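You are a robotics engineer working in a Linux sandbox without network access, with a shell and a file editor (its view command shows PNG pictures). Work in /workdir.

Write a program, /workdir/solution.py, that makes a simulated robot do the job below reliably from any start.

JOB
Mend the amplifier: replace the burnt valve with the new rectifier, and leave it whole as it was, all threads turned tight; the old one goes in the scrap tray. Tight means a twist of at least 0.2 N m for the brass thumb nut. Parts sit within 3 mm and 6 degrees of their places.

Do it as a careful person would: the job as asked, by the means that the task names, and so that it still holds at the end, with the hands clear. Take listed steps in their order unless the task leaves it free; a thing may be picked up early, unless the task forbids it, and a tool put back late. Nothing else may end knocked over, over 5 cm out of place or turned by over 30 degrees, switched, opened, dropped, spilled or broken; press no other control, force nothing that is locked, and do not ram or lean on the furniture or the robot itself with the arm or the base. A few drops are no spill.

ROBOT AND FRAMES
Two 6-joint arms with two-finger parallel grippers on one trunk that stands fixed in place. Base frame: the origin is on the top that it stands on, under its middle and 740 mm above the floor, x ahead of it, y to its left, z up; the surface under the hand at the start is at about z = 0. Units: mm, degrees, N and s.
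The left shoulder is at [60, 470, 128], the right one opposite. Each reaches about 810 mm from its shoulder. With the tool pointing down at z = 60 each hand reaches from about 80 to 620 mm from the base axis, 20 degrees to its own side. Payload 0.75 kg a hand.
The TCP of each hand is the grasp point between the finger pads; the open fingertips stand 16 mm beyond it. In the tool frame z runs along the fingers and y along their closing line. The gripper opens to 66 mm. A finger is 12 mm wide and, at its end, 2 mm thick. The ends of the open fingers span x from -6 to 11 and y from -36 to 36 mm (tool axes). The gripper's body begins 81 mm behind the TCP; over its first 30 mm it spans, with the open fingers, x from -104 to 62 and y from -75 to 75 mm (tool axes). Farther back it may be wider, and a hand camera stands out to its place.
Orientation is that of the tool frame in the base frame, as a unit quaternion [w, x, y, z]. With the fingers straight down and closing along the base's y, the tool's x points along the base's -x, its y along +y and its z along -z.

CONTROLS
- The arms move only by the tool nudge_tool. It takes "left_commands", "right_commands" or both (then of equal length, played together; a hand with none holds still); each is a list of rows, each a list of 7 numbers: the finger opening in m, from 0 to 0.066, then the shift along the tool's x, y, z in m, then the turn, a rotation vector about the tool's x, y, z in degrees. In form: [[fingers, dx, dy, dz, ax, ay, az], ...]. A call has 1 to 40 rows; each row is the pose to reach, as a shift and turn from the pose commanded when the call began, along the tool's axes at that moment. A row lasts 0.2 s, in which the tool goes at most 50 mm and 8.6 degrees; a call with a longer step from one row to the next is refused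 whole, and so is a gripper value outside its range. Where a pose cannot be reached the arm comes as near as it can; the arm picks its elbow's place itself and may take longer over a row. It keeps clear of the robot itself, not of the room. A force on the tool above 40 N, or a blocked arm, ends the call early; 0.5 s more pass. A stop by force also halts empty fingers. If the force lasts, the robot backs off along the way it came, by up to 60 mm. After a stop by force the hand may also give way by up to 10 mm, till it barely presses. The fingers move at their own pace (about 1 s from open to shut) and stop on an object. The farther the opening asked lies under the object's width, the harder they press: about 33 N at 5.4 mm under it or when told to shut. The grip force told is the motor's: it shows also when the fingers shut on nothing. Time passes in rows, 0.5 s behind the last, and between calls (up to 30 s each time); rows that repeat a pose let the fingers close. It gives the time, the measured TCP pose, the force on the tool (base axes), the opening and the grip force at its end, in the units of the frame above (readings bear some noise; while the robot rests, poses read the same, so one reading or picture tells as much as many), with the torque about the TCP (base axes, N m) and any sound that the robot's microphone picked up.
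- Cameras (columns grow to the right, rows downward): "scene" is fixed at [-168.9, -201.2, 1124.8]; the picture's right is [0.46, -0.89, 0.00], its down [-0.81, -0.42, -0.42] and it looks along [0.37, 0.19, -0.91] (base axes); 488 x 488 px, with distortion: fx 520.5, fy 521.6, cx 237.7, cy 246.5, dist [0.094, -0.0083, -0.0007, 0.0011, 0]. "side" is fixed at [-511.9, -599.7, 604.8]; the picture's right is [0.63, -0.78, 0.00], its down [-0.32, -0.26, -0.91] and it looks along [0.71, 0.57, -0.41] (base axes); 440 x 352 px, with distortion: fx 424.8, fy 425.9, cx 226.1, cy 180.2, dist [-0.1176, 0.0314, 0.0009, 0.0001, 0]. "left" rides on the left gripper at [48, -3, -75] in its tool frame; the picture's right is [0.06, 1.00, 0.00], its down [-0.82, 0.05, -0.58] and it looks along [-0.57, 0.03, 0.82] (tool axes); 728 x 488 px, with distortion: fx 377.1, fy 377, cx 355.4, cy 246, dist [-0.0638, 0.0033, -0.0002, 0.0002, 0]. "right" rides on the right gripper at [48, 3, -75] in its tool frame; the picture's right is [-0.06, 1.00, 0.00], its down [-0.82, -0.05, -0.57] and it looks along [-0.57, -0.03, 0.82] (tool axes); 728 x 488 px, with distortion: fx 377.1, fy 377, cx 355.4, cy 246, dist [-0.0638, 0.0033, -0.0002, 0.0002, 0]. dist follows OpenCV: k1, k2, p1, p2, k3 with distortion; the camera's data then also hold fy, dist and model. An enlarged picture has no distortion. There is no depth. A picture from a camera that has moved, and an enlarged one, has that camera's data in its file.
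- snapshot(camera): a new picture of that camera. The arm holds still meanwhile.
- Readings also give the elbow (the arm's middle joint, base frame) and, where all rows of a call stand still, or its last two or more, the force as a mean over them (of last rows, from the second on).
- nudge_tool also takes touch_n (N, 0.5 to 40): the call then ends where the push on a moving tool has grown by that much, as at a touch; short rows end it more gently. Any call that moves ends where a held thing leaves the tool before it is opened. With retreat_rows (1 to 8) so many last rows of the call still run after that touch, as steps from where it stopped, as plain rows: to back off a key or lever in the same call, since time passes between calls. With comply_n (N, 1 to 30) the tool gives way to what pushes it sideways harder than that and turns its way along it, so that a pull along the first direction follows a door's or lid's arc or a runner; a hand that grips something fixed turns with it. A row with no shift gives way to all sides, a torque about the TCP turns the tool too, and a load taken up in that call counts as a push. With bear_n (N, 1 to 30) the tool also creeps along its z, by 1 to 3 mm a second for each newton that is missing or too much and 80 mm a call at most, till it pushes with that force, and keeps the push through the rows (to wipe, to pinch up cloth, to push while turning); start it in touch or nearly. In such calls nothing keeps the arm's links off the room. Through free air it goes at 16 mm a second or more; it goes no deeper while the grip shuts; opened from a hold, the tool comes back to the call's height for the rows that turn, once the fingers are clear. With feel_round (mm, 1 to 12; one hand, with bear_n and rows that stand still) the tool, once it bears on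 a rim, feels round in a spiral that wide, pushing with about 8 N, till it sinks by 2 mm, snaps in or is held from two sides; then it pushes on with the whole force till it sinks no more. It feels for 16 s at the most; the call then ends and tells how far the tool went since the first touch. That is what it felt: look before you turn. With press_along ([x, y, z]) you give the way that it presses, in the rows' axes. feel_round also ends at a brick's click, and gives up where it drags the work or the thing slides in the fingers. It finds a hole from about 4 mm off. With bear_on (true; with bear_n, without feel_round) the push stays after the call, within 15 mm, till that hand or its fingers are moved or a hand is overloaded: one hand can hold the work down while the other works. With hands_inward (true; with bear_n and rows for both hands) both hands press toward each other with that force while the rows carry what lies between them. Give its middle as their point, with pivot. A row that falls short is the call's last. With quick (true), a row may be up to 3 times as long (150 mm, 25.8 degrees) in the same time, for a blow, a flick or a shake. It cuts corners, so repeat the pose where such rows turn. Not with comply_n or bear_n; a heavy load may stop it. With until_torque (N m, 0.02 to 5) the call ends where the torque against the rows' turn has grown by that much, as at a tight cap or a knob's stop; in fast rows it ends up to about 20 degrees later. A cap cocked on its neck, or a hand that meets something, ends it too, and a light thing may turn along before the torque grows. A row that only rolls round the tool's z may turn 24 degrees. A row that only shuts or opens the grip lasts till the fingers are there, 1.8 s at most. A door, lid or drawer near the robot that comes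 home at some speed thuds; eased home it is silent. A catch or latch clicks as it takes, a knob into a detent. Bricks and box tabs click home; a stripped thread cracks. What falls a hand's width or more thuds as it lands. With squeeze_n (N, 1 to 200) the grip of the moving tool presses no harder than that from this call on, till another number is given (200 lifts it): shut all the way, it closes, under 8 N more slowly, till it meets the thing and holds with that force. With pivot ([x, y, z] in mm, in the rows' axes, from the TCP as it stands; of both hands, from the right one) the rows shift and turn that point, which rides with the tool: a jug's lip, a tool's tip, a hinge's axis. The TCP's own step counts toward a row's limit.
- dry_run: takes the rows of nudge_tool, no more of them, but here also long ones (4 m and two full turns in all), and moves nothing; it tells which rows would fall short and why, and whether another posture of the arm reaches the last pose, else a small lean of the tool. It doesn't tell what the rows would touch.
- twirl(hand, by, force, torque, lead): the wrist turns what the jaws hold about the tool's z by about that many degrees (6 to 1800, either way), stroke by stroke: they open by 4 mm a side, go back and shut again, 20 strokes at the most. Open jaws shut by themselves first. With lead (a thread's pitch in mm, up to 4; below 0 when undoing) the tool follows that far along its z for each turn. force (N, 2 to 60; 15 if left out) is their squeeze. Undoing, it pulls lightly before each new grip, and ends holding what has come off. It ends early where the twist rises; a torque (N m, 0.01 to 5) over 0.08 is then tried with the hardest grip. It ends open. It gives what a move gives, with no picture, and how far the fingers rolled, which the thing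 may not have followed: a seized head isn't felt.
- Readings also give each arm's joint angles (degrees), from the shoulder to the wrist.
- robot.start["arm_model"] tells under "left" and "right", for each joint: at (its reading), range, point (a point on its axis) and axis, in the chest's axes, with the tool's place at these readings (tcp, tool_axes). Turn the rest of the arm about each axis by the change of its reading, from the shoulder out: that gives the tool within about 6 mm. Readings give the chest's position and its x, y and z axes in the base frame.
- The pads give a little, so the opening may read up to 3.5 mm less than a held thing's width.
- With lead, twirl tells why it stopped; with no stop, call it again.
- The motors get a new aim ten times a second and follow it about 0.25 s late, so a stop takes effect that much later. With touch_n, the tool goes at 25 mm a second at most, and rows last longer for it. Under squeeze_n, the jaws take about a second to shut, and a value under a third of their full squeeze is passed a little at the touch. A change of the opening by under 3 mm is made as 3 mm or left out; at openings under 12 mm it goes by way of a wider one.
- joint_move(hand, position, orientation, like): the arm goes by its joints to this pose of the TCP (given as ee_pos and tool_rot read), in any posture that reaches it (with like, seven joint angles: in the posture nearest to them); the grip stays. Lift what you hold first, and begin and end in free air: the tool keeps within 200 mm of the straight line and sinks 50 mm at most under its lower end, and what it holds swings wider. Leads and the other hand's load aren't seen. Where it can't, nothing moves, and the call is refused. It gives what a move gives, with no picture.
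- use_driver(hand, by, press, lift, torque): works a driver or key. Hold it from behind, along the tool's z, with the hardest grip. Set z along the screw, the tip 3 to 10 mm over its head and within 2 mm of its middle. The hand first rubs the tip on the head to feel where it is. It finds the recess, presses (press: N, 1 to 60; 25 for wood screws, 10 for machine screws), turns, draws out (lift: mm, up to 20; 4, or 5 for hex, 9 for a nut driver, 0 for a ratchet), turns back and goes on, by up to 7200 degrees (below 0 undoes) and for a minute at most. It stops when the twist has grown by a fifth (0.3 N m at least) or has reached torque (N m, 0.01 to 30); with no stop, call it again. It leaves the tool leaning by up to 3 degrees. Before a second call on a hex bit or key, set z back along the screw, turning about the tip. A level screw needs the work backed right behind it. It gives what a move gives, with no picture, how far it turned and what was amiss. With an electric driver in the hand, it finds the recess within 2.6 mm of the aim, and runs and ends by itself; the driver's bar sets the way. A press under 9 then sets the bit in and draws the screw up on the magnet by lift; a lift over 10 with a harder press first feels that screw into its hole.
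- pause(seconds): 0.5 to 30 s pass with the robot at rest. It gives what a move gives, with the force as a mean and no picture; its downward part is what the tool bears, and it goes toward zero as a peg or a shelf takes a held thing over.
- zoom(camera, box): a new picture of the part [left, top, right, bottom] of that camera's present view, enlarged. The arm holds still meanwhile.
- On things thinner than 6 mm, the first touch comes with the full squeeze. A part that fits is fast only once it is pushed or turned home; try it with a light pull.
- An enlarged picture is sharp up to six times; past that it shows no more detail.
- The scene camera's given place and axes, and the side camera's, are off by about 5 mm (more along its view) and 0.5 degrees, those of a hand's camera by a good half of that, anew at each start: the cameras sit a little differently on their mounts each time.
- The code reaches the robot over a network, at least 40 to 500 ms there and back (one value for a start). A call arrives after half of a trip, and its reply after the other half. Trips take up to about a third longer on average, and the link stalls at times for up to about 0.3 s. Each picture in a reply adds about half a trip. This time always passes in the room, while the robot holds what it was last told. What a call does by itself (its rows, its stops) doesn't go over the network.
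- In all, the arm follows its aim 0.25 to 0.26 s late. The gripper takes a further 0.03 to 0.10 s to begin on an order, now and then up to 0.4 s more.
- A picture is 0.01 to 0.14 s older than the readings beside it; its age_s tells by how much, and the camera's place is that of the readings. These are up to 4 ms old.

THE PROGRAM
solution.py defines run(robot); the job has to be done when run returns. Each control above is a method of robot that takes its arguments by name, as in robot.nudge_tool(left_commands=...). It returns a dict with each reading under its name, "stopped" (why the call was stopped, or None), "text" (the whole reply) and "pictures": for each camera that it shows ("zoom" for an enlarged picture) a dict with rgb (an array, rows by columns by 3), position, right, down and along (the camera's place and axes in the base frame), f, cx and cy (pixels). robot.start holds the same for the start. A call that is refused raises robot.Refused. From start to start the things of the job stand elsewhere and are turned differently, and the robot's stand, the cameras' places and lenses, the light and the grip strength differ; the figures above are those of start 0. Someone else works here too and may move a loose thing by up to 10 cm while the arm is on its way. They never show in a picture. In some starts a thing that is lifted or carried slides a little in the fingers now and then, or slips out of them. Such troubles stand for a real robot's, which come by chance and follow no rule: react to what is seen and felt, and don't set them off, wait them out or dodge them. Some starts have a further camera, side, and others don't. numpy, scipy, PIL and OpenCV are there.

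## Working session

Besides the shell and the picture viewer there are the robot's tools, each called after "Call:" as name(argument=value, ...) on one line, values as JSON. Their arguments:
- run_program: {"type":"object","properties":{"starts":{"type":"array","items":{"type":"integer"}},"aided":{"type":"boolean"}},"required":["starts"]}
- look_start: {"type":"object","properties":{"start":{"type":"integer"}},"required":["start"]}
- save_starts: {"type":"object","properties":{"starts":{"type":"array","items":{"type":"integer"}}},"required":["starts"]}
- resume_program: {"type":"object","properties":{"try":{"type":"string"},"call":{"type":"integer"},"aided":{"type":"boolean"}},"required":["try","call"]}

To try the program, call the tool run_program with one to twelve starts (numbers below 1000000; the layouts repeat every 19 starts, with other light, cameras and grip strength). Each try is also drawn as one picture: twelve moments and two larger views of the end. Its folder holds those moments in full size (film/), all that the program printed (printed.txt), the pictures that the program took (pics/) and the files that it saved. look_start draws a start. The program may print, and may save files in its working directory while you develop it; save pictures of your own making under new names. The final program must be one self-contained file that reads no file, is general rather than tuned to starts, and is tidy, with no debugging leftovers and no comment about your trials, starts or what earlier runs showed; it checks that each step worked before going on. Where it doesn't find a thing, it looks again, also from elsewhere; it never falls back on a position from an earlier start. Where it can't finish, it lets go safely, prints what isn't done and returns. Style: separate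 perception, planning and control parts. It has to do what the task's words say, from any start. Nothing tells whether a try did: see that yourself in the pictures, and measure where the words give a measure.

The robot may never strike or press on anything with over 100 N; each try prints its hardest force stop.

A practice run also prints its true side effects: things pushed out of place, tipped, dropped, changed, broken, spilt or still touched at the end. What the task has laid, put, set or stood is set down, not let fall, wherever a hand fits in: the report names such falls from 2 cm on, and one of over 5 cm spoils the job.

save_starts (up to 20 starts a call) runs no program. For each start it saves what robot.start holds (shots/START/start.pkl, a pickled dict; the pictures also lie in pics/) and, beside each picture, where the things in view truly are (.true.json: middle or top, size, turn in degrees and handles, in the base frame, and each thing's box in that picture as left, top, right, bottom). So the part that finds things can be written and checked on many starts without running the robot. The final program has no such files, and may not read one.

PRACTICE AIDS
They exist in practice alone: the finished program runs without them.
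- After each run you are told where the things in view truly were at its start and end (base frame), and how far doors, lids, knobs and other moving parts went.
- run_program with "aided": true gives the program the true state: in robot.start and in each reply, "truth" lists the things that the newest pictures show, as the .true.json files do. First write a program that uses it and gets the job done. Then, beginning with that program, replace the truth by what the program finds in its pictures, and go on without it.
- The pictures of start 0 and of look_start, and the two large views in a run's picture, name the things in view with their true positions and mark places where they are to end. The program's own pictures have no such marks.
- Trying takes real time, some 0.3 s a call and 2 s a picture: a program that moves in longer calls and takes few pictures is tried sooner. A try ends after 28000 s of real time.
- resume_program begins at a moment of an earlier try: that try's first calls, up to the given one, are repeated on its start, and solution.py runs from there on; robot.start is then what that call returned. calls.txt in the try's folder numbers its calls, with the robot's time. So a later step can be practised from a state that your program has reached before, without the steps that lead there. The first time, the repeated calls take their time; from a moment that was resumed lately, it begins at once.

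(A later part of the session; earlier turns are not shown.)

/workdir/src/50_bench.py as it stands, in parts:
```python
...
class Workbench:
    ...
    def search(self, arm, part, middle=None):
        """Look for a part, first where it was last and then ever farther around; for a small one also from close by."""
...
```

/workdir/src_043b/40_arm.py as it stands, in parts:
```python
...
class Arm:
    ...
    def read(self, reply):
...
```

Call:
run_program(starts=[84,95,96,97,98,99,100,101,102,103,104,105], aided=true)

```text
start 84: the program ran to its end; ended at 1836 s after 828 calls; force stops 0; side effects: none; picture: runs/046_start84/film.png
truly, at the start (base frame, mm): valve cage middle [115.0, 60.0, 103.0], turned -90.0 degrees; output valve middle [115.0, 106.0, 99.0], turned -90.0 degrees; rectifier middle [45.0, 248.0, 14.0], turned 55.0 degrees; brass thumb nut middle [115.0, 172.0, 60.0], turned -90.0 degrees; brass thumb nut middle [115.0, -52.0, 60.0], turned -90.0 degrees; burnt valve middle [115.0, 60.0, 99.0], turned -90.0 degrees; amp scrap top [215.0, -220.0, 4.0], turned -90.0 degrees; amplifier chassis middle [155.0, 60.0, 56.0], turned -90.0 degrees; valve socket carton middle [465.0, -400.0, 40.0], turned -94.0 degrees; valve stand middle [185.0, 290.0, 9.0], turned -90.0 degrees; leaflet middle [408.0, 432.0, 133.0], turned -89.0 degrees; scrap tray middle [215.0, -220.0, 15.0], turned -90.0 degrees; packing slip carton middle [460.0, -730.0, 25.0], turned -86.0 degrees
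truly, at the end (base frame, mm): valve cage middle [115.0, 61.0, 103.0], turned -90.0 degrees; output valve middle [115.0, 106.0, 99.0], turned -90.0 degrees; rectifier middle [115.0, 60.0, 99.0], turned -90.0 degrees; brass thumb nut middle [115.0, 172.0, 59.0], turned -37.0 degrees; brass thumb nut middle [115.0, -52.0, 59.0], turned -39.0 degrees; burnt valve middle [212.0, -218.0, 18.0], turned -1.0 degrees; amp scrap top [215.0, -220.0, 4.0], turned -90.0 degrees; leaflet middle [408.0, 432.0, 133.0], turned -89.0 degrees; valve stand middle [185.0, 290.0, 9.0], turned -90.0 degrees; valve socket carton middle [465.0, -400.0, 40.0], turned -94.0 degrees; scrap tray middle [215.0, -220.0, 15.0], turned -90.0 degrees
ALL STEPS DONE
calls 828 pics 120 clock 1835.8

start 95: the program ran to its end; ended at 1602 s after 727 calls; force stops 0; side effects: none; picture: runs/046_start95/film.png
truly, at the start (base frame, mm): valve cage middle [165.0, -40.0, 103.0], turned -90.0 degrees; output valve middle [165.0, 6.0, 99.0], turned -90.0 degrees; output valve middle [165.0, -86.0, 99.0], turned -90.0 degrees; rectifier middle [88.0, 211.0, 14.0], turned -136.0 degrees; brass thumb nut middle [165.0, 72.0, 60.0], turned -90.0 degrees; brass thumb nut middle [165.0, -152.0, 60.0], turned -90.0 degrees; burnt valve middle [165.0, -40.0, 99.0], turned -90.0 degrees; amp scrap top [265.0, -320.0, 4.0], turned -90.0 degrees; scrap tray middle [265.0, -320.0, 15.0], turned -90.0 degrees; leaflet middle [402.0, 215.0, 133.0], turned -90.0 degrees; amplifier chassis middle [205.0, -40.0, 56.0], turned -90.0 degrees; valve socket carton middle [515.0, -500.0, 40.0], turned -94.0 degrees; valve stand middle [235.0, 190.0, 9.0], turned -90.0 degrees; mixed part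 carton middle [505.0, 760.0, 50.0], turned -93.0 degrees
truly, at the end (base frame, mm): valve cage middle [165.0, -39.0, 103.0], turned -89.0 degrees; output valve middle [165.0, 6.0, 99.0], turned -90.0 degrees; output valve middle [165.0, -86.0, 99.0], turned -90.0 degrees; rectifier middle [165.0, -40.0, 99.0], turned -90.0 degrees; brass thumb nut middle [165.0, 72.0, 59.0], turned 39.0 degrees; brass thumb nut middle [165.0, -152.0, 59.0], turned -38.0 degrees; burnt valve middle [267.0, -317.0, 18.0], turned -5.0 degrees; amp scrap top [265.0, -320.0, 4.0], turned -90.0 degrees; scrap tray middle [265.0, -320.0, 15.0], turned -90.0 degrees; leaflet middle [402.0, 215.0, 133.0], turned -90.0 degrees; valve stand middle [235.0, 190.0, 9.0], turned -90.0 degrees; valve socket carton middle [515.0, -500.0, 40.0], turned -94.0 degrees
ALL STEPS DONE
calls 727 pics 113 clock 1602.2

start 96: the program ran to its end; ended at 1503 s after 747 calls; force stops 0; side effects: none; picture: runs/046_start96/film.png
truly, at the start (base frame, mm): valve cage middle [115.0, 60.0, 103.0], turned -90.0 degrees; output valve middle [115.0, 106.0, 99.0], turned -90.0 degrees; output valve middle [115.0, 14.0, 99.0], turned -90.0 degrees; rectifier middle [-26.0, 171.0, 14.0], turned 85.0 degrees; brass thumb nut middle [115.0, 172.0, 60.0], turned -90.0 degrees; brass thumb nut middle [115.0, -52.0, 60.0], turned -90.0 degrees; burnt valve middle [115.0, 60.0, 99.0], turned -90.0 degrees; amp scrap top [215.0, -220.0, 4.0], turned -90.0 degrees; amplifier chassis middle [155.0, 60.0, 56.0], turned -90.0 degrees; valve stand middle [185.0, 290.0, 9.0], turned -90.0 degrees; scrap tray middle [215.0, -220.0, 15.0], turned -90.0 degrees; leaflet middle [367.0, 413.0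, 133.0], turned -87.0 degrees
truly, at the end (base frame, mm): valve cage middle [116.0, 61.0, 103.0], turned -90.0 degrees; output valve middle [115.0, 106.0, 99.0], turned -90.0 degrees; output valve middle [115.0, 14.0, 99.0], turned -90.0 degrees; rectifier middle [115.0, 60.0, 99.0], turned -90.0 degrees; brass thumb nut middle [115.0, 172.0, 59.0], turned 9.0 degrees; brass thumb nut middle [115.0, -52.0, 59.0], turned -33.0 degrees; burnt valve middle [211.0, -218.0, 18.0], turned -3.0 degrees; amp scrap top [215.0, -220.0, 4.0], turned -90.0 degrees; leaflet middle [367.0, 413.0, 133.0], turned -87.0 degrees; valve stand middle [185.0, 290.0, 9.0], turned -90.0 degrees; valve socket carton middle [465.0, -400.0, 40.0], turned -94.0 degrees; scrap tray middle [215.0, -220.0, 15.0], turned -90.0 degrees
ALL STEPS DONE
calls 747 pics 113 clock 1502.8

start 97: the program ran to its end; ended at 1526 s after 750 calls; force stops 5, the hardest at 47 N; side effects: none; picture: runs/046_start97/film.png
truly, at the start (base frame, mm): valve cage middle [115.0, 10.0, 103.0], turned -90.0 degrees; output valve middle [115.0, 56.0, 99.0], turned -90.0 degrees; rectifier middle [100.0, 218.0, 14.0], turned 23.0 degrees; brass thumb nut middle [115.0, 122.0, 60.0], turned -90.0 degrees; brass thumb nut middle [115.0, -102.0, 60.0], turned -90.0 degrees; burnt valve middle [115.0, 10.0, 99.0], turned -90.0 degrees; amp scrap top [215.0, -270.0, 4.0], turned -90.0 degrees; scrap tray middle [215.0, -270.0, 15.0], turned -90.0 degrees; leaflet middle [396.0, 244.0, 133.0], turned -86.0 degrees; amplifier chassis middle [155.0, 10.0, 56.0], turned -90.0 degrees; valve socket carton middle [465.0, -450.0, 40.0], turned -94.0 degrees; valve stand middle [185.0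, 240.0, 9.0], turned -90.0 degrees
truly, at the end (base frame, mm): valve cage middle [116.0, 11.0, 103.0], turned -90.0 degrees; output valve middle [115.0, 56.0, 99.0], turned -90.0 degrees; output valve middle [115.0, -36.0, 99.0], turned -90.0 degrees; rectifier middle [115.0, 10.0, 99.0], turned -90.0 degrees; brass thumb nut middle [40.0, 202.0, 7.0], turned -23.0 degrees; brass thumb nut middle [115.0, -102.0, 59.0], turned -83.0 degrees; burnt valve middle [221.0, -265.0, 19.0], turned 178.0 degrees; amp scrap top [215.0, -270.0, 4.0], turned -90.0 degrees; leaflet middle [396.0, 244.0, 133.0], turned -86.0 degrees; scrap tray middle [215.0, -270.0, 15.0], turned -90.0 degrees; valve socket carton middle [465.0, -450.0, 40.0], turned -94.0 degrees; valve stand middle [185.0, 240.0, 9.0], turned -90.0 degrees
658: the left hand was stopped in row 1 (left hand): the force on the tool passed its limit at 44 N (the readings are from after the stop); the commanded pose is now the measured one @put_nut_on>start_nut>touch_down>move>follow>send
677: the left hand was stopped in row 1 (left hand): the force on the tool passed its limit at 43 N (the readings are from after the stop); the commanded pose is now the measured one @put_nut_on>start_nut>touch_down>move>follow>send
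687: the left hand was stopped in row 4 (left hand): the force on the tool passed its limit at 47 N (the readings are from after the stop); the commanded pose is now the measured one @put_nut_on>start_nut>settle>move>follow>send
707: the left hand was stopped in row 1 (left hand): the force on the tool passed its limit at 44 N (the readings are from after the stop); the commanded pose is now the measured one @put_nut_on>start_nut>touch_down>send
730: the left hand was stopped in row 1 (left hand): the force on the tool passed its limit at 43 N (the readings are from after the stop); the commanded pose is now the measured one @put_nut_on>start_nut>touch_down>send
STOPPED in screw the left thumb nut tight : the left hand was stopped in row 1 (left hand): the force on the tool passed its limit at 43 N (the readings are from after the stop); the commanded pose is now the measured one
calls 750 pics 105 clock 1526.3

start 98: the program ran to its end; ended at 1659 s after 691 calls; force stops 0; side effects: none; picture: runs/046_start98/film.png
truly, at the start (base frame, mm): valve cage middle [165.0, 60.0, 103.0], turned -90.0 degrees; output valve middle [165.0, 106.0, 99.0], turned -90.0 degrees; output valve middle [165.0, 14.0, 99.0], turned -90.0 degrees; rectifier middle [235.0, 391.0, 14.0], turned -64.0 degrees; brass thumb nut middle [165.0, 172.0, 60.0], turned -90.0 degrees; brass thumb nut middle [165.0, -52.0, 60.0], turned -90.0 degrees; burnt valve middle [165.0, 60.0, 99.0], turned -90.0 degrees; amp scrap top [265.0, -220.0, 4.0], turned -90.0 degrees; amplifier chassis middle [205.0, 60.0, 56.0], turned -90.0 degrees; valve stand middle [235.0, 290.0, 9.0], turned -90.0 degrees; scrap tray middle [265.0, -220.0, 15.0], turned -90.0 degrees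; leaflet middle [449.0, 383.0, 133.0], turned -99.0 degrees
truly, at the end (base frame, mm): valve cage middle [166.0, 61.0, 103.0], turned -90.0 degrees; output valve middle [165.0, 106.0, 99.0], turned -90.0 degrees; output valve middle [165.0, 14.0, 99.0], turned -90.0 degrees; rectifier middle [165.0, 60.0, 99.0], turned -90.0 degrees; brass thumb nut middle [165.0, 172.0, 59.0], turned 28.0 degrees; brass thumb nut middle [165.0, -52.0, 59.0], turned -22.0 degrees; burnt valve middle [263.0, -219.0, 18.0], turned -1.0 degrees; amp scrap top [265.0, -220.0, 4.0], turned -90.0 degrees; leaflet middle [449.0, 383.0, 133.0], turned -99.0 degrees; valve stand middle [235.0, 290.0, 9.0], turned -90.0 degrees; scrap tray middle [265.0, -220.0, 15.0], turned -90.0 degrees; valve socket carton middle [515.0, -400.0, 40.0], turned -94.0 degrees
ALL STEPS DONE
calls 691 pics 124 clock 1658.5

start 99: the program ran to its end; ended at 1548 s after 707 calls; force stops 0; side effects: none; picture: runs/046_start99/film.png
truly, at the start (base frame, mm): valve cage middle [115.0, -40.0, 103.0], turned -90.0 degrees; output valve middle [115.0, 6.0, 99.0], turned -90.0 degrees; output valve middle [115.0, -86.0, 99.0], turned -90.0 degrees; rectifier middle [203.0, 299.0, 14.0], turned 16.0 degrees; brass thumb nut middle [115.0, 72.0, 60.0], turned -90.0 degrees; brass thumb nut middle [115.0, -152.0, 60.0], turned -90.0 degrees; burnt valve middle [115.0, -40.0, 99.0], turned -90.0 degrees; amp scrap top [215.0, -320.0, 4.0], turned -90.0 degrees; leaflet middle [409.0, 341.0, 133.0], turned -88.0 degrees; scrap tray middle [215.0, -320.0, 15.0], turned -90.0 degrees; mixed part carton middle [455.0, 760.0, 50.0], turned -93.0 degrees; valve socket carton middle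 [465.0, -500.0, 40.0], turned -94.0 degrees; valve stand middle [185.0, 190.0, 9.0], turned -90.0 degrees; amplifier chassis middle [155.0, -40.0, 56.0], turned -90.0 degrees
truly, at the end (base frame, mm): valve cage middle [115.0, -39.0, 103.0], turned -90.0 degrees; output valve middle [115.0, 6.0, 99.0], turned -90.0 degrees; output valve middle [115.0, -86.0, 99.0], turned -90.0 degrees; rectifier middle [115.0, -40.0, 99.0], turned -90.0 degrees; brass thumb nut middle [115.0, 72.0, 59.0], turned 59.0 degrees; brass thumb nut middle [115.0, -152.0, 59.0], turned -3.0 degrees; burnt valve middle [214.0, -313.0, 18.0], turned 177.0 degrees; amp scrap top [215.0, -320.0, 4.0], turned -90.0 degrees; leaflet middle [409.0, 341.0, 133.0], turned -88.0 degrees; scrap tray middle [215.0, -320.0, 15.0], turned -90.0 degrees; valve socket carton middle [465.0, -500.0, 40.0], turned -94.0 degrees; valve stand middle [185.0, 190.0, 9.0], turned -90.0 degrees
ALL STEPS DONE
calls 707 pics 105 clock 1548.2

start 100: the program ran to its end; ended at 1539 s after 701 calls; force stops 0; side effects: none; picture: runs/046_start100/film.png
truly, at the start (base frame, mm): valve cage middle [165.0, 60.0, 103.0], turned -90.0 degrees; output valve middle [165.0, 106.0, 99.0], turned -90.0 degrees; output valve middle [165.0, 14.0, 99.0], turned -90.0 degrees; rectifier middle [313.0, 274.0, 14.0], turned 163.0 degrees; brass thumb nut middle [165.0, 172.0, 60.0], turned -90.0 degrees; brass thumb nut middle [165.0, -52.0, 60.0], turned -90.0 degrees; burnt valve middle [165.0, 60.0, 99.0], turned -90.0 degrees; amp scrap top [265.0, -220.0, 4.0], turned -90.0 degrees; amplifier chassis middle [205.0, 60.0, 56.0], turned -90.0 degrees; leaflet middle [477.0, 305.0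, 133.0], turned -89.0 degrees; valve stand middle [235.0, 290.0, 9.0], turned -90.0 degrees; scrap tray middle [265.0, -220.0, 15.0], turned -90.0 degrees
truly, at the end (base frame, mm): valve cage middle [165.0, 61.0, 103.0], turned -90.0 degrees; output valve middle [165.0, 106.0, 99.0], turned -90.0 degrees; output valve middle [165.0, 14.0, 99.0], turned -90.0 degrees; rectifier middle [165.0, 60.0, 99.0], turned -90.0 degrees; brass thumb nut middle [165.0, 172.0, 59.0], turned -32.0 degrees; brass thumb nut middle [165.0, -52.0, 59.0], turned -77.0 degrees; burnt valve middle [268.0, -220.0, 18.0], turned -4.0 degrees; amp scrap top [265.0, -220.0, 4.0], turned -90.0 degrees; valve stand middle [235.0, 290.0, 9.0], turned -90.0 degrees; leaflet middle [477.0, 305.0, 133.0], turned -89.0 degrees; scrap tray middle [265.0, -220.0, 15.0], turned -90.0 degrees; valve socket carton middle [515.0, -400.0, 40.0], turned -94.0 degrees
292: the valve cage has slipped out of the fingers @put_cage_on>travel>follow>send>command
ALL STEPS DONE
calls 701 pics 110 clock 1539.1

start 101: the program ran to its end; ended at 1734 s after 691 calls; force stops 0; side effects: none; picture: runs/046_start101/film.png
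truly, at the start (base frame, mm): valve cage middle [165.0, 60.0, 103.0], turned -90.0 degrees; output valve middle [165.0, 106.0, 99.0], turned -90.0 degrees; output valve middle [165.0, 14.0, 99.0], turned -90.0 degrees; rectifier middle [238.0, 391.0, 14.0], turned -158.0 degrees; brass thumb nut middle [165.0, 172.0, 60.0], turned -90.0 degrees; brass thumb nut middle [165.0, -52.0, 60.0], turned -90.0 degrees; burnt valve middle [165.0, 60.0, 99.0], turned -90.0 degrees; amp scrap top [265.0, -220.0, 4.0], turned -90.0 degrees; amplifier chassis middle [205.0, 60.0, 56.0], turned -90.0 degrees; leaflet middle [430.0, 337.0, 133.0], turned -94.0 degrees; valve stand middle [235.0, 290.0, 9.0], turned -90.0 degrees; scrap tray middle [265.0, -220.0, 15.0], turned -90.0 degrees
truly, at the end (base frame, mm): valve cage middle [166.0, 61.0, 103.0], turned -90.0 degrees; output valve middle [165.0, 106.0, 99.0], turned -90.0 degrees; output valve middle [165.0, 14.0, 99.0], turned -90.0 degrees; rectifier middle [165.0, 60.0, 99.0], turned -90.0 degrees; brass thumb nut middle [165.0, 172.0, 59.0], turned 11.0 degrees; brass thumb nut middle [165.0, -52.0, 59.0], turned -32.0 degrees; burnt valve middle [266.0, -219.0, 18.0], turned -3.0 degrees; amp scrap top [265.0, -220.0, 4.0], turned -90.0 degrees; leaflet middle [430.0, 337.0, 133.0], turned -94.0 degrees; valve stand middle [235.0, 290.0, 9.0], turned -90.0 degrees; scrap tray middle [265.0, -220.0, 15.0], turned -90.0 degrees; valve socket carton middle [515.0, -400.0, 40.0], turned -94.0 degrees
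ALL STEPS DONE
calls 691 pics 110 clock 1733.5

start 102: the program ran to its end; ended at 1843 s after 715 calls; force stops 0; side effects: none; picture: runs/046_start102/film.png
truly, at the start (base frame, mm): valve cage middle [215.0, 60.0, 103.0], turned -90.0 degrees; rectifier middle [193.0, 401.0, 14.0], turned 97.0 degrees; brass thumb nut middle [215.0, 172.0, 60.0], turned -90.0 degrees; brass thumb nut middle [215.0, -52.0, 60.0], turned -90.0 degrees; amp scrap top [315.0, -220.0, 4.0], turned -90.0 degrees; amplifier chassis middle [255.0, 60.0, 56.0], turned -90.0 degrees; scrap tray middle [315.0, -220.0, 15.0], turned -90.0 degrees; valve stand middle [285.0, 290.0, 9.0], turned -90.0 degrees; leaflet middle [504.0, 351.0, 133.0], turned -84.0 degrees
truly, at the end (base frame, mm): valve cage middle [214.0, 61.0, 103.0], turned -90.0 degrees; rectifier middle [215.0, 60.0, 99.0], turned -90.0 degrees; brass thumb nut middle [215.0, 172.0, 59.0], turned 96.0 degrees; brass thumb nut middle [215.0, -52.0, 59.0], turned -49.0 degrees; burnt valve middle [315.0, -218.0, 18.0], turned -176.0 degrees; amp scrap top [315.0, -220.0, 4.0], turned -90.0 degrees; valve stand middle [285.0, 290.0, 9.0], turned -90.0 degrees; leaflet middle [504.0, 351.0, 133.0], turned -84.0 degrees; scrap tray middle [315.0, -220.0, 15.0], turned -90.0 degrees
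297: the valve cage has slipped out of the fingers @put_cage_on>travel>follow>send>command
ALL STEPS DONE
calls 715 pics 120 clock 1842.9

start 103: the program ran to its end; ended at 1634 s after 755 calls; force stops 0; side effects: none; picture: runs/046_start103/film.png
truly, at the start (base frame, mm): valve cage middle [115.0, 60.0, 103.0], turned -90.0 degrees; output valve middle [115.0, 106.0, 99.0], turned -90.0 degrees; output valve middle [115.0, 14.0, 99.0], turned -90.0 degrees; rectifier middle [45.0, 248.0, 14.0], turned 55.0 degrees; brass thumb nut middle [115.0, 172.0, 60.0], turned -90.0 degrees; brass thumb nut middle [115.0, -52.0, 60.0], turned -90.0 degrees; burnt valve middle [115.0, 60.0, 99.0], turned -90.0 degrees; amp scrap top [215.0, -220.0, 4.0], turned -90.0 degrees; amplifier chassis middle [155.0, 60.0, 56.0], turned -90.0 degrees; valve stand middle [185.0, 290.0, 9.0], turned -90.0 degrees; scrap tray middle [215.0, -220.0, 15.0], turned -90.0 degrees; leaflet middle [407.0, 432.0, 133.0], turned -89.0 degrees
truly, at the end (base frame, mm): valve cage middle [114.0, 61.0, 103.0], turned -90.0 degrees; output valve middle [115.0, 106.0, 99.0], turned -90.0 degrees; output valve middle [115.0, 14.0, 99.0], turned -90.0 degrees; rectifier middle [115.0, 60.0, 99.0], turned -90.0 degrees; brass thumb nut middle [115.0, 172.0, 59.0], turned 12.0 degrees; brass thumb nut middle [115.0, -52.0, 59.0], turned -21.0 degrees; burnt valve middle [216.0, -217.0, 19.0], turned -180.0 degrees; amp scrap top [215.0, -220.0, 4.0], turned -90.0 degrees; leaflet middle [407.0, 432.0, 133.0], turned -89.0 degrees; valve stand middle [185.0, 290.0, 9.0], turned -90.0 degrees; valve socket carton middle [465.0, -400.0, 40.0], turned -94.0 degrees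; scrap tray middle [215.0, -220.0, 15.0], turned -90.0 degrees
ALL STEPS DONE
calls 755 pics 107 clock 1634.0

start 104: the program ran to its end; ended at 1641 s after 774 calls; force stops 0; side effects: none; picture: runs/046_start104/film.png
truly, at the start (base frame, mm): valve cage middle [115.0, 60.0, 103.0], turned -90.0 degrees; rectifier middle [274.0, 307.0, 14.0], turned -24.0 degrees; brass thumb nut middle [115.0, 172.0, 60.0], turned -90.0 degrees; brass thumb nut middle [115.0, -52.0, 60.0], turned -90.0 degrees; amp scrap top [215.0, -220.0, 4.0], turned -90.0 degrees; amplifier chassis middle [155.0, 60.0, 56.0], turned -90.0 degrees; leaflet middle [416.0, 406.0, 133.0], turned -90.0 degrees; scrap tray middle [215.0, -220.0, 15.0], turned -90.0 degrees; valve stand middle [185.0, 290.0, 9.0], turned -90.0 degrees
truly, at the end (base frame, mm): valve cage middle [115.0, 59.0, 103.0], turned -90.0 degrees; brass thumb nut middle [115.0, 172.0, 59.0], turned -11.0 degrees; brass thumb nut middle [115.0, -52.0, 59.0], turned -37.0 degrees; burnt valve middle [217.0, -219.0, 18.0], turned -4.0 degrees; amp scrap top [215.0, -220.0, 4.0], turned -90.0 degrees; leaflet middle [416.0, 406.0, 133.0], turned -90.0 degrees; valve stand middle [185.0, 290.0, 9.0], turned -90.0 degrees; valve socket carton middle [465.0, -400.0, 40.0], turned -94.0 degrees; scrap tray middle [215.0, -220.0, 15.0], turned -90.0 degrees
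127: something is in the way of the right hand @take_cage_off>take_cage>approach>close_in
ALL STEPS DONE
calls 774 pics 115 clock 1640.7

start 105: the program ran to its end; ended at 1641 s after 703 calls; force stops 0; side effects: none; picture: runs/046_start105/film.png
truly, at the start (base frame, mm): valve cage middle [115.0, 60.0, 103.0], turned -90.0 degrees; output valve middle [115.0, 106.0, 99.0], turned -90.0 degrees; output valve middle [115.0, 14.0, 99.0], turned -90.0 degrees; rectifier middle [42.0, 273.0, 14.0], turned 138.0 degrees; brass thumb nut middle [115.0, 172.0, 60.0], turned -90.0 degrees; brass thumb nut middle [115.0, -52.0, 60.0], turned -90.0 degrees; burnt valve middle [115.0, 60.0, 99.0], turned -90.0 degrees; amp scrap top [215.0, -220.0, 4.0], turned -90.0 degrees; amplifier chassis middle [155.0, 60.0, 56.0], turned -90.0 degrees; valve stand middle [185.0, 290.0, 9.0], turned -90.0 degrees; scrap tray middle [215.0, -220.0, 15.0], turned -90.0 degrees; leaflet middle [361.0, 439.0, 133.0], turned -97.0 degrees
truly, at the end (base frame, mm): valve cage middle [116.0, 61.0, 103.0], turned -90.0 degrees; output valve middle [115.0, 106.0, 99.0], turned -90.0 degrees; output valve middle [115.0, 14.0, 99.0], turned -90.0 degrees; rectifier middle [115.0, 60.0, 99.0], turned -90.0 degrees; brass thumb nut middle [115.0, 172.0, 59.0], turned -24.0 degrees; brass thumb nut middle [115.0, -52.0, 59.0], turned 12.0 degrees; burnt valve middle [214.0, -221.0, 18.0], turned -5.0 degrees; amp scrap top [215.0, -220.0, 4.0], turned -90.0 degrees; leaflet middle [361.0, 439.0, 133.0], turned -97.0 degrees; valve stand middle [185.0, 290.0, 9.0], turned -90.0 degrees; valve socket carton middle [465.0, -400.0, 40.0], turned -94.0 degrees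; scrap tray middle [215.0, -220.0, 15.0], turned -90.0 degrees
ALL STEPS DONE
calls 703 pics 114 clock 1640.5
```

```bash
cd /workdir; sed -n '/STEP 9/,$p' runs/046_start97/log.txt | grep -v "fits\|pic [0-9]" | cut -c1-185 | sed -n 12,62p
```

```text
 635  1383   >settle L T([-174.   161.5   38.7] b90.0 z[-0. -0. -1.]) within=0.70
 636  1386    . l [-174.5  162.4   40.4] z [-0.   0.1] f-89.9 F [ 0.6 -1.3  3.4] Tz 0.01 w 40.0 gf 0.1 
 637  1387    . l [-174.4  162.7   38.7] z [-0.1 -0.1] f-90.1 F [-1.2 -2.   2.5] Tz 0.11 w 40.0 gf 0.0 
 638  1388    . l [-174.4  162.8   38.6] z [-0. -0.] f-90.2 F [0.7 2.1 0.8] Tz 0.14 w 40.0 gf 0.1 
 639  1390    . l [-173.5  161.5   38.4] z [ 0.2 -0.5] f-90.3 F [-0.7 -1.1  1.5] Tz -0.07 w 40.0 gf 0.0 
 639  1390   =settle -> 0.45  
 640  1390   =stays left thumb nut pic88 -> True  
 641  1392   . l [-174.5  158.5   22.5] z [-0.1 -0.5] f-89.9 F [-1.1 -0.3  3.3] Tz 0.03 w 40.0 gf 0.0 
 641  1392  =approach -> T([-174.   161.5   18.7] b90.0 z[-0. -0. -1.])  
 641  1392  >grasp  L left thumb nut
 642  1393   . l [-174.   158.9   21.5] z [-0.  -0.4] f-89.9 F [-0.6  2.   3.1] Tz 0.03 w 22.7 gf 32.6 
 643  1395  . l [-172.4  160.9   48.6] z [0.1 0. ] f-89.9 F [-0.8  0.8 -5.3] Tz 0.03 w 22.7 gf 33.4 
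 643  1395 >start_nut  L left thumb nut
 643  1395  >travel  L T([  1.1 108.1 110.3] b105.0 z[ 0.  -0.6 -1. ])
 644  1399   . l [  1.4 112.  112.5] z [-0.8 -0.9] f-75.0 F [-0.5 -1.2  3.7] Tz 0.08 w 22.7 gf 33.2 
 645  1399  sight L True 0.85/140 moved [-0.9 -0.5 -0.4  0.1 -0.1 -0. ]
 646  1401  . l [ -2.1 109.8  95.8] z [0.2 0.1] f-75.3 F [-0.5  9.8 10.3] Tz -0.39 w 22.7 gf 33.6 
 647  1401  sight L True 0.90/106 moved [ 0.2 -0.2 -0.   0.  -0.   0. ]
 647  1401  >check_hold  L pic90 ([ 0.  0. 13.],22)
 648  1401  =check_hold -> None held T([ 3.9  0.1 22.3] b90.1 z[-0.3 -0.1 -1. ]) at T([ -3.1 112.8  72.2] b14.6 z[-0.2 -0.4  1. ]) 
 648  1401  >settle L T([  0.9 108.2  88.8] b105.0 z[ 0. -0. -1.]) [ 3.9  0.1 22.3] twist=2.00
 649  1404   . l [ -3.  109.   89.8] z [-0.3  0.2] f-76.1 F [-4.7 13.1 11.8] Tz -0.33 w 22.7 gf 32.6 
 650  1404   . l [ -3.2 108.8  88.6] z [-0.3  0.1] f-76.1 F [-6.2 14.2 13.5] Tz -0.77 w 22.7 gf 32.7 
 651  1406   . l [ -3.2 108.8  88.4] z [-0.3  0.1] f-75.9 F [-7.9 24.4 12.7] Tz -1.03 w 22.7 gf 32.3 
 652  1407   . l [ -3.  109.2  88.6] z [0.3 0.2] f-75.2 F [-10.   29.2  11.3] Tz -1.13 w 22.7 gf 33.2 
 653  1408   . l [ -2.1 109.3  89. ] z [1.  0.3] f-75.4 F [-11.8  27.3  13.4] Tz -1.15 w 22.7 gf 33.5 
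 654  1409   . l [ -1.7 109.2  89. ] z [1.2 0.3] f-75.5 F [-11.8  27.5  14.8] Tz -1.01 w 22.7 gf 33.0 
 655  1410   . l [ -1.1 108.9  88.8] z [1.6 0.3] f-75.9 F [-12.7  28.5  16.8] Tz -1.12 w 22.7 gf 33.0 
 656  1412   . l [ -0.3 108.8  89. ] z [2.1 0.2] f-76.3 F [-13.7  29.   13.6] Tz -1.19 w 22.7 gf 32.7 
 657  1413   . l [ -0.3 108.9  89.1] z [2.2 0.2] f-76.2 F [-12.7  30.6  17. ] Tz -1.44 w 22.7 gf 32.6 
 657  1413  =settle -> 0.79  
 657  1413  >touch_down L T([  0.9 108.2  81.3] b105.0 z[ 0. -0. -1.]) 4.50 6 1.50
 658  1414   . l [ -0.7 109.5  88.1] z [1.5 0.2] f-75.7 F [-0.2  0.9 -1.1] Tz -0.07 w 22.7 gf 32.9 stopped in row 1 (left hand): the force on the tool passed its limit at 44 N (the read
 658  1414   !! TROUBLE the left hand was stopped in row 1 (left hand): the force on the tool passed its limit at 44 N (the readings are from after the stop); the commanded pose is now 
 658  1414 RECOVER 658: the left hand was stopped in row 1 (left hand): the force on the tool passed its limit at 44 N (the readings are from after the stop); the commanded pose is now 
 659  1416 . l [ -0.5 109.7  88.2] z [1.5 0.2] f-75.7 F [-0.3  1.2 -1.6] Tz -0.06 w 22.7 gf 33.1 
 660  1417 . l [ -0.5 109.6  88.2] z [1.5 0.2] f-75.7 F [ 0.7  1.6 -1. ] Tz -0.05 w 22.7 gf 33.3 
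 661  1418 . l [ -0.5 109.6  88.3] z [1.5 0.2] f-75.7 F [-0.2  0.8 -0.7] Tz -0.06 w 22.7 gf 33.3 
 662  1420 . l [  0.1 111.1 120.3] z [1.7 0.8] f-75.6 F [ 0.3  0.9 -3.9] Tz -0.05 w 22.7 gf 32.9 
 662  1420 . r [ 110.7 -455.4  347.6] z [-0.1  1.7] f-1.0 F [-0.6  0.1 -0.8] Tz 0.01 w 39.8 gf 0.0 
 662  1420 >rest  R
 662  1420 >start_nut  L left thumb nut
 662  1420  >travel  L T([  0.9 108.2 110.3] b105.0 z[ 0. -0. -1.])
 663  1421   . l [ -1.  107.1 112. ] z [ 0.3 -0.2] f-75.2 F [0.4 0.  4.5] Tz 0.04 w 22.7 gf 33.1 
 664  1421  sight L True 0.82/97 moved [-0.   0.1 -0.1  0.  -0.  -0. ]
 665  1423  . l [ -2.5 109.4  95.9] z [-0.3  0.1] f-75.8 F [-1.9  6.   7.3] Tz -0.31 w 22.7 gf 32.9 
 666  1423  sight L True 0.88/106 moved [-0.  -0.1 -0.   0.   0.   0. ]
 666  1423  >check_hold  L pic93 ([ 0.  0. 13.],22)
 667  1423  =check_hold -> None held T([ 4.1  0.1 22.1] b-180.0 z[-0.5  0.  -1. ]) at T([ -3.8 112.5  73.2] b-75.8 z[ 0.5 -0.7  1. ]) 
 667  1423  >settle L T([  1.  108.   88.6] b105.0 z[ 0. -0. -1.]) [ 4.1  0.1 22.1] twist=2.00
 668  1426   . l [ -2.2 109.4  90.5] z [-0.4  0.3] f-75.6 F [-4.1  8.3  9.1] Tz -0.47 w 22.7 gf 33.0 
```

```bash
cd /workdir && for s in 100 102; do grep -B9 -m1 "TROUBLE" runs/046_start$s/log.txt | grep -v "fits\|pic [0-9]" | cut -c1-200; grep -A22 -m1 "TROUBLE" runs/046_start$s/log.txt | grep "=spot" | cut -c1-150; echo; done;  grep -B16 -m1 "TROUBLE" runs/046_start104/log.txt | grep -v "pic [0-9]"| cut -c1-170; grep -A25 -m1 "TROUBLE" runs/046_start104/log.txt | grep "=spot" | cut -c1-150
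```

```text
 289   722  >check_hold  R pic54
 289   722  =check_hold -> None held T([ 21.   -1.3 128. ] b-89.6 z[-10.    0.7  -1. ]) at T([-171.7 -249.3  -22.5] b58.4 z[-0.7 -0.1  1. ]) 
 289   722 >travel  L T([-113.7  229.7  226.7] b135.0 z[ 26.  -26.   -0.8]) 66.00
 290   727  . l [-110.   231.1  226.8] z [ 26.4 -25.5] f-45.5 F [-2.  -1.8  2.5] Tz -0.03 w 65.9 gf 0.0 
 291   727 sight L True 0.94/444 moved [ 0.2 -0.2  0.3 -0.1 -0.1 -0. ]
 291   727 >travel  R T([  0.2  -1.7 242.7] b-89.5 z[-0.7 10.  -1. ])
 292   730  . r [-140.1 -239.6  204.6] z [-7.3  6.9] f133.6 F [-0.1  0.5  0.6] Tz -0.04 w 0.0 gf 25.3 stopped in row 5 (right hand): the held thing left the tool; the commanded pose is now the measure
 292   730  !! TROUBLE the valve cage has slipped out of the fingers
 302   745   =spot  valve cage pic56 -> True mid [-177.3 -255.4   54.4] true [-177. -255.   53.] yaw -32.0 tilt 0 cpu5

 294   867  >check_hold  R pic54
 294   867  =check_hold -> None held T([ 41.6  -1.  122.5] b-90.3 z[-18.9   0.6  -0.9]) at T([-198.  -255.5  -23.4] b60.3 z[0.1 0.4 1. ]) 
 294   867 >travel  L T([-110.5  225.6  225. ] b135.0 z[ 26.  -26.   -0.8]) 66.00
 295   872  . l [-111.5  226.8  223.7] z [ 26.1 -25.7] f-45.1 F [ 0.4 -2.4  3.5] Tz 0.02 w 66.0 gf 0.0 
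 296   872 sight L True 0.88/418 moved [ 0.2  0.1 -0.1  0.1 -0.1 -0.1]
 296   872 >travel  R T([  0.3  -1.3 242.3] b-90.4 z[-0.5 18.9 -0.9])
 297   877  . r [-117.6 -215.8  247.1] z [-8.1 15.8] f114.0 F [ 0.3  1.  -0.3] Tz -0.05 w 0.0 gf 20.1 stopped in row 8 (right hand): the held thing left the tool; the commanded pose is now the measure
 297   877  !! TROUBLE the valve cage has slipped out of the fingers
 307   895   =spot  valve cage pic56 -> True mid [-163.6 -240.2   55.5] true [-164. -240.   53.] yaw -52.0 tilt 0 cpu5

 118   528    . r [ -2.3  -9.1 191.4] z [0.6 7.8] f90.8 F [ -1.1 -11.2  -3.2] Tz 0.10 w 65.9 gf 0.1 
 119   528   sight R True 0.91/193 moved [-1.4 -0.8  0.6 -0.1 -0.4 -0. ]
 119   528   =spot  valve cage pic23 -> True mid [  0.    0.3 103.1] true [  1.   1. 103.] yaw -90.0 tilt 0 
 119   528     fits 0.99/101
 119   528   >settle R T([  0.1  -7.8 178.4] b-90.0 z[-0.   9.7 -1. ]) within=0.70
 120   529    . r [ -0.3  -5.4 173.6] z [-0.   9.3] f90.1 F [ 1.  13.8  3. ] Tz -0.05 w 65.9 gf 0.0 
 121   530    . r [  0.4  -6.8 178.5] z [-0.1 10. ] f90.1 F [ 1.5 12.8  2.1] Tz -0.08 w 65.9 gf 0.0 
 122   531    . r [ -0.3  -8.6 178.1] z [-0.3  9.9] f90.1 F [1.3 9.2 0.7] Tz -0.05 w 65.9 gf 0.1 
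 123   532    . r [  0.3  -9.5 178.4] z [-0.3  9.7] f90.1 F [ 0.7  4.  -0.7] Tz -0.09 w 65.9 gf 0.0 
 124   533    . r [  0.4  -7.  178.9] z [-0.4 10.4] f90.0 F [1.2 8.4 0.7] Tz -0.05 w 65.9 gf 0.0 
 125   534    . r [  0.5  -8.2 178.2] z [-0.4 10.3] f90.0 F [ 2.1 11.8  1.7] Tz -0.03 w 65.9 gf 0.1 
 125   534   =settle -> 0.57  
 126   534   =stays valve cage pic24 -> True  
 127   537   . r [  0.9   0.8 141. ] z [-0.  10.5] f90.1 F [-0.5  3.   3.5] Tz -0.02 w 65.9 gf 0.1 
 127   537   !! TROUBLE something is in the way of the right hand
 133   544  =spot  valve cage pic25 -> True mid [  0.7  -1.5 104.7] true [  1.   1. 103.] yaw -90.0 tilt 0 
 135   545   =spot  valve cage pic26 -> True mid [  0.4   0.2 103. ] true [  1.   1. 103.] yaw -90.0 tilt 0 
```

```bash
cd /workdir && python3 - <<'E'
import glob,re,numpy as np
R=[]
for f in sorted(glob.glob('runs/04[56]*_start*/log.txt')):
    L=open(f).read().splitlines()
    for i,l in enumerate(L):
        if '>grasp' in l and 'nut' in l and '=approach' in L[i-1]:
            g=np.array(re.search(r'T\(\[([^\]]*)\]',L[i-1]).group(1).split(),float); h=np.array(re.search(r'\. [lr] \[([^\]]*)\]',L[i-2]).group(1).split(),float)
            ch=next((x for x in L[i:i+40] if '=check_hold' in x),None)
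            if ch: R.append(np.r_[h-g,np.array(re.search(r'held T\(\[([^\]]*)\]',ch).group(1).split(),float)])
R=np.array(R); print(len(R)); print(np.percentile(R,[0,10,50,90,100],axis=0).round(1))
E
grep -c "touch_down" runs/04[56]*/log.txt | awk -F: '{printf "%s ", $2}'
```

```text
46
[[-1.5 -3.  -1.  -2.4 -0.3 16.4]
 [-1.1 -1.7 -0.5 -1.2 -0.1 17.2]
 [ 0.1 -0.5  0.5  0.4  0.  18.2]
 [ 0.8  1.2  1.4  2.   0.2 20.2]
 [ 1.2  3.   3.8  3.9  0.3 22.3]]
16 12 18 16 16 16 18 18 18 18 16 18 16 16 16 16 16 20 16 18 16 26 20 16 
```

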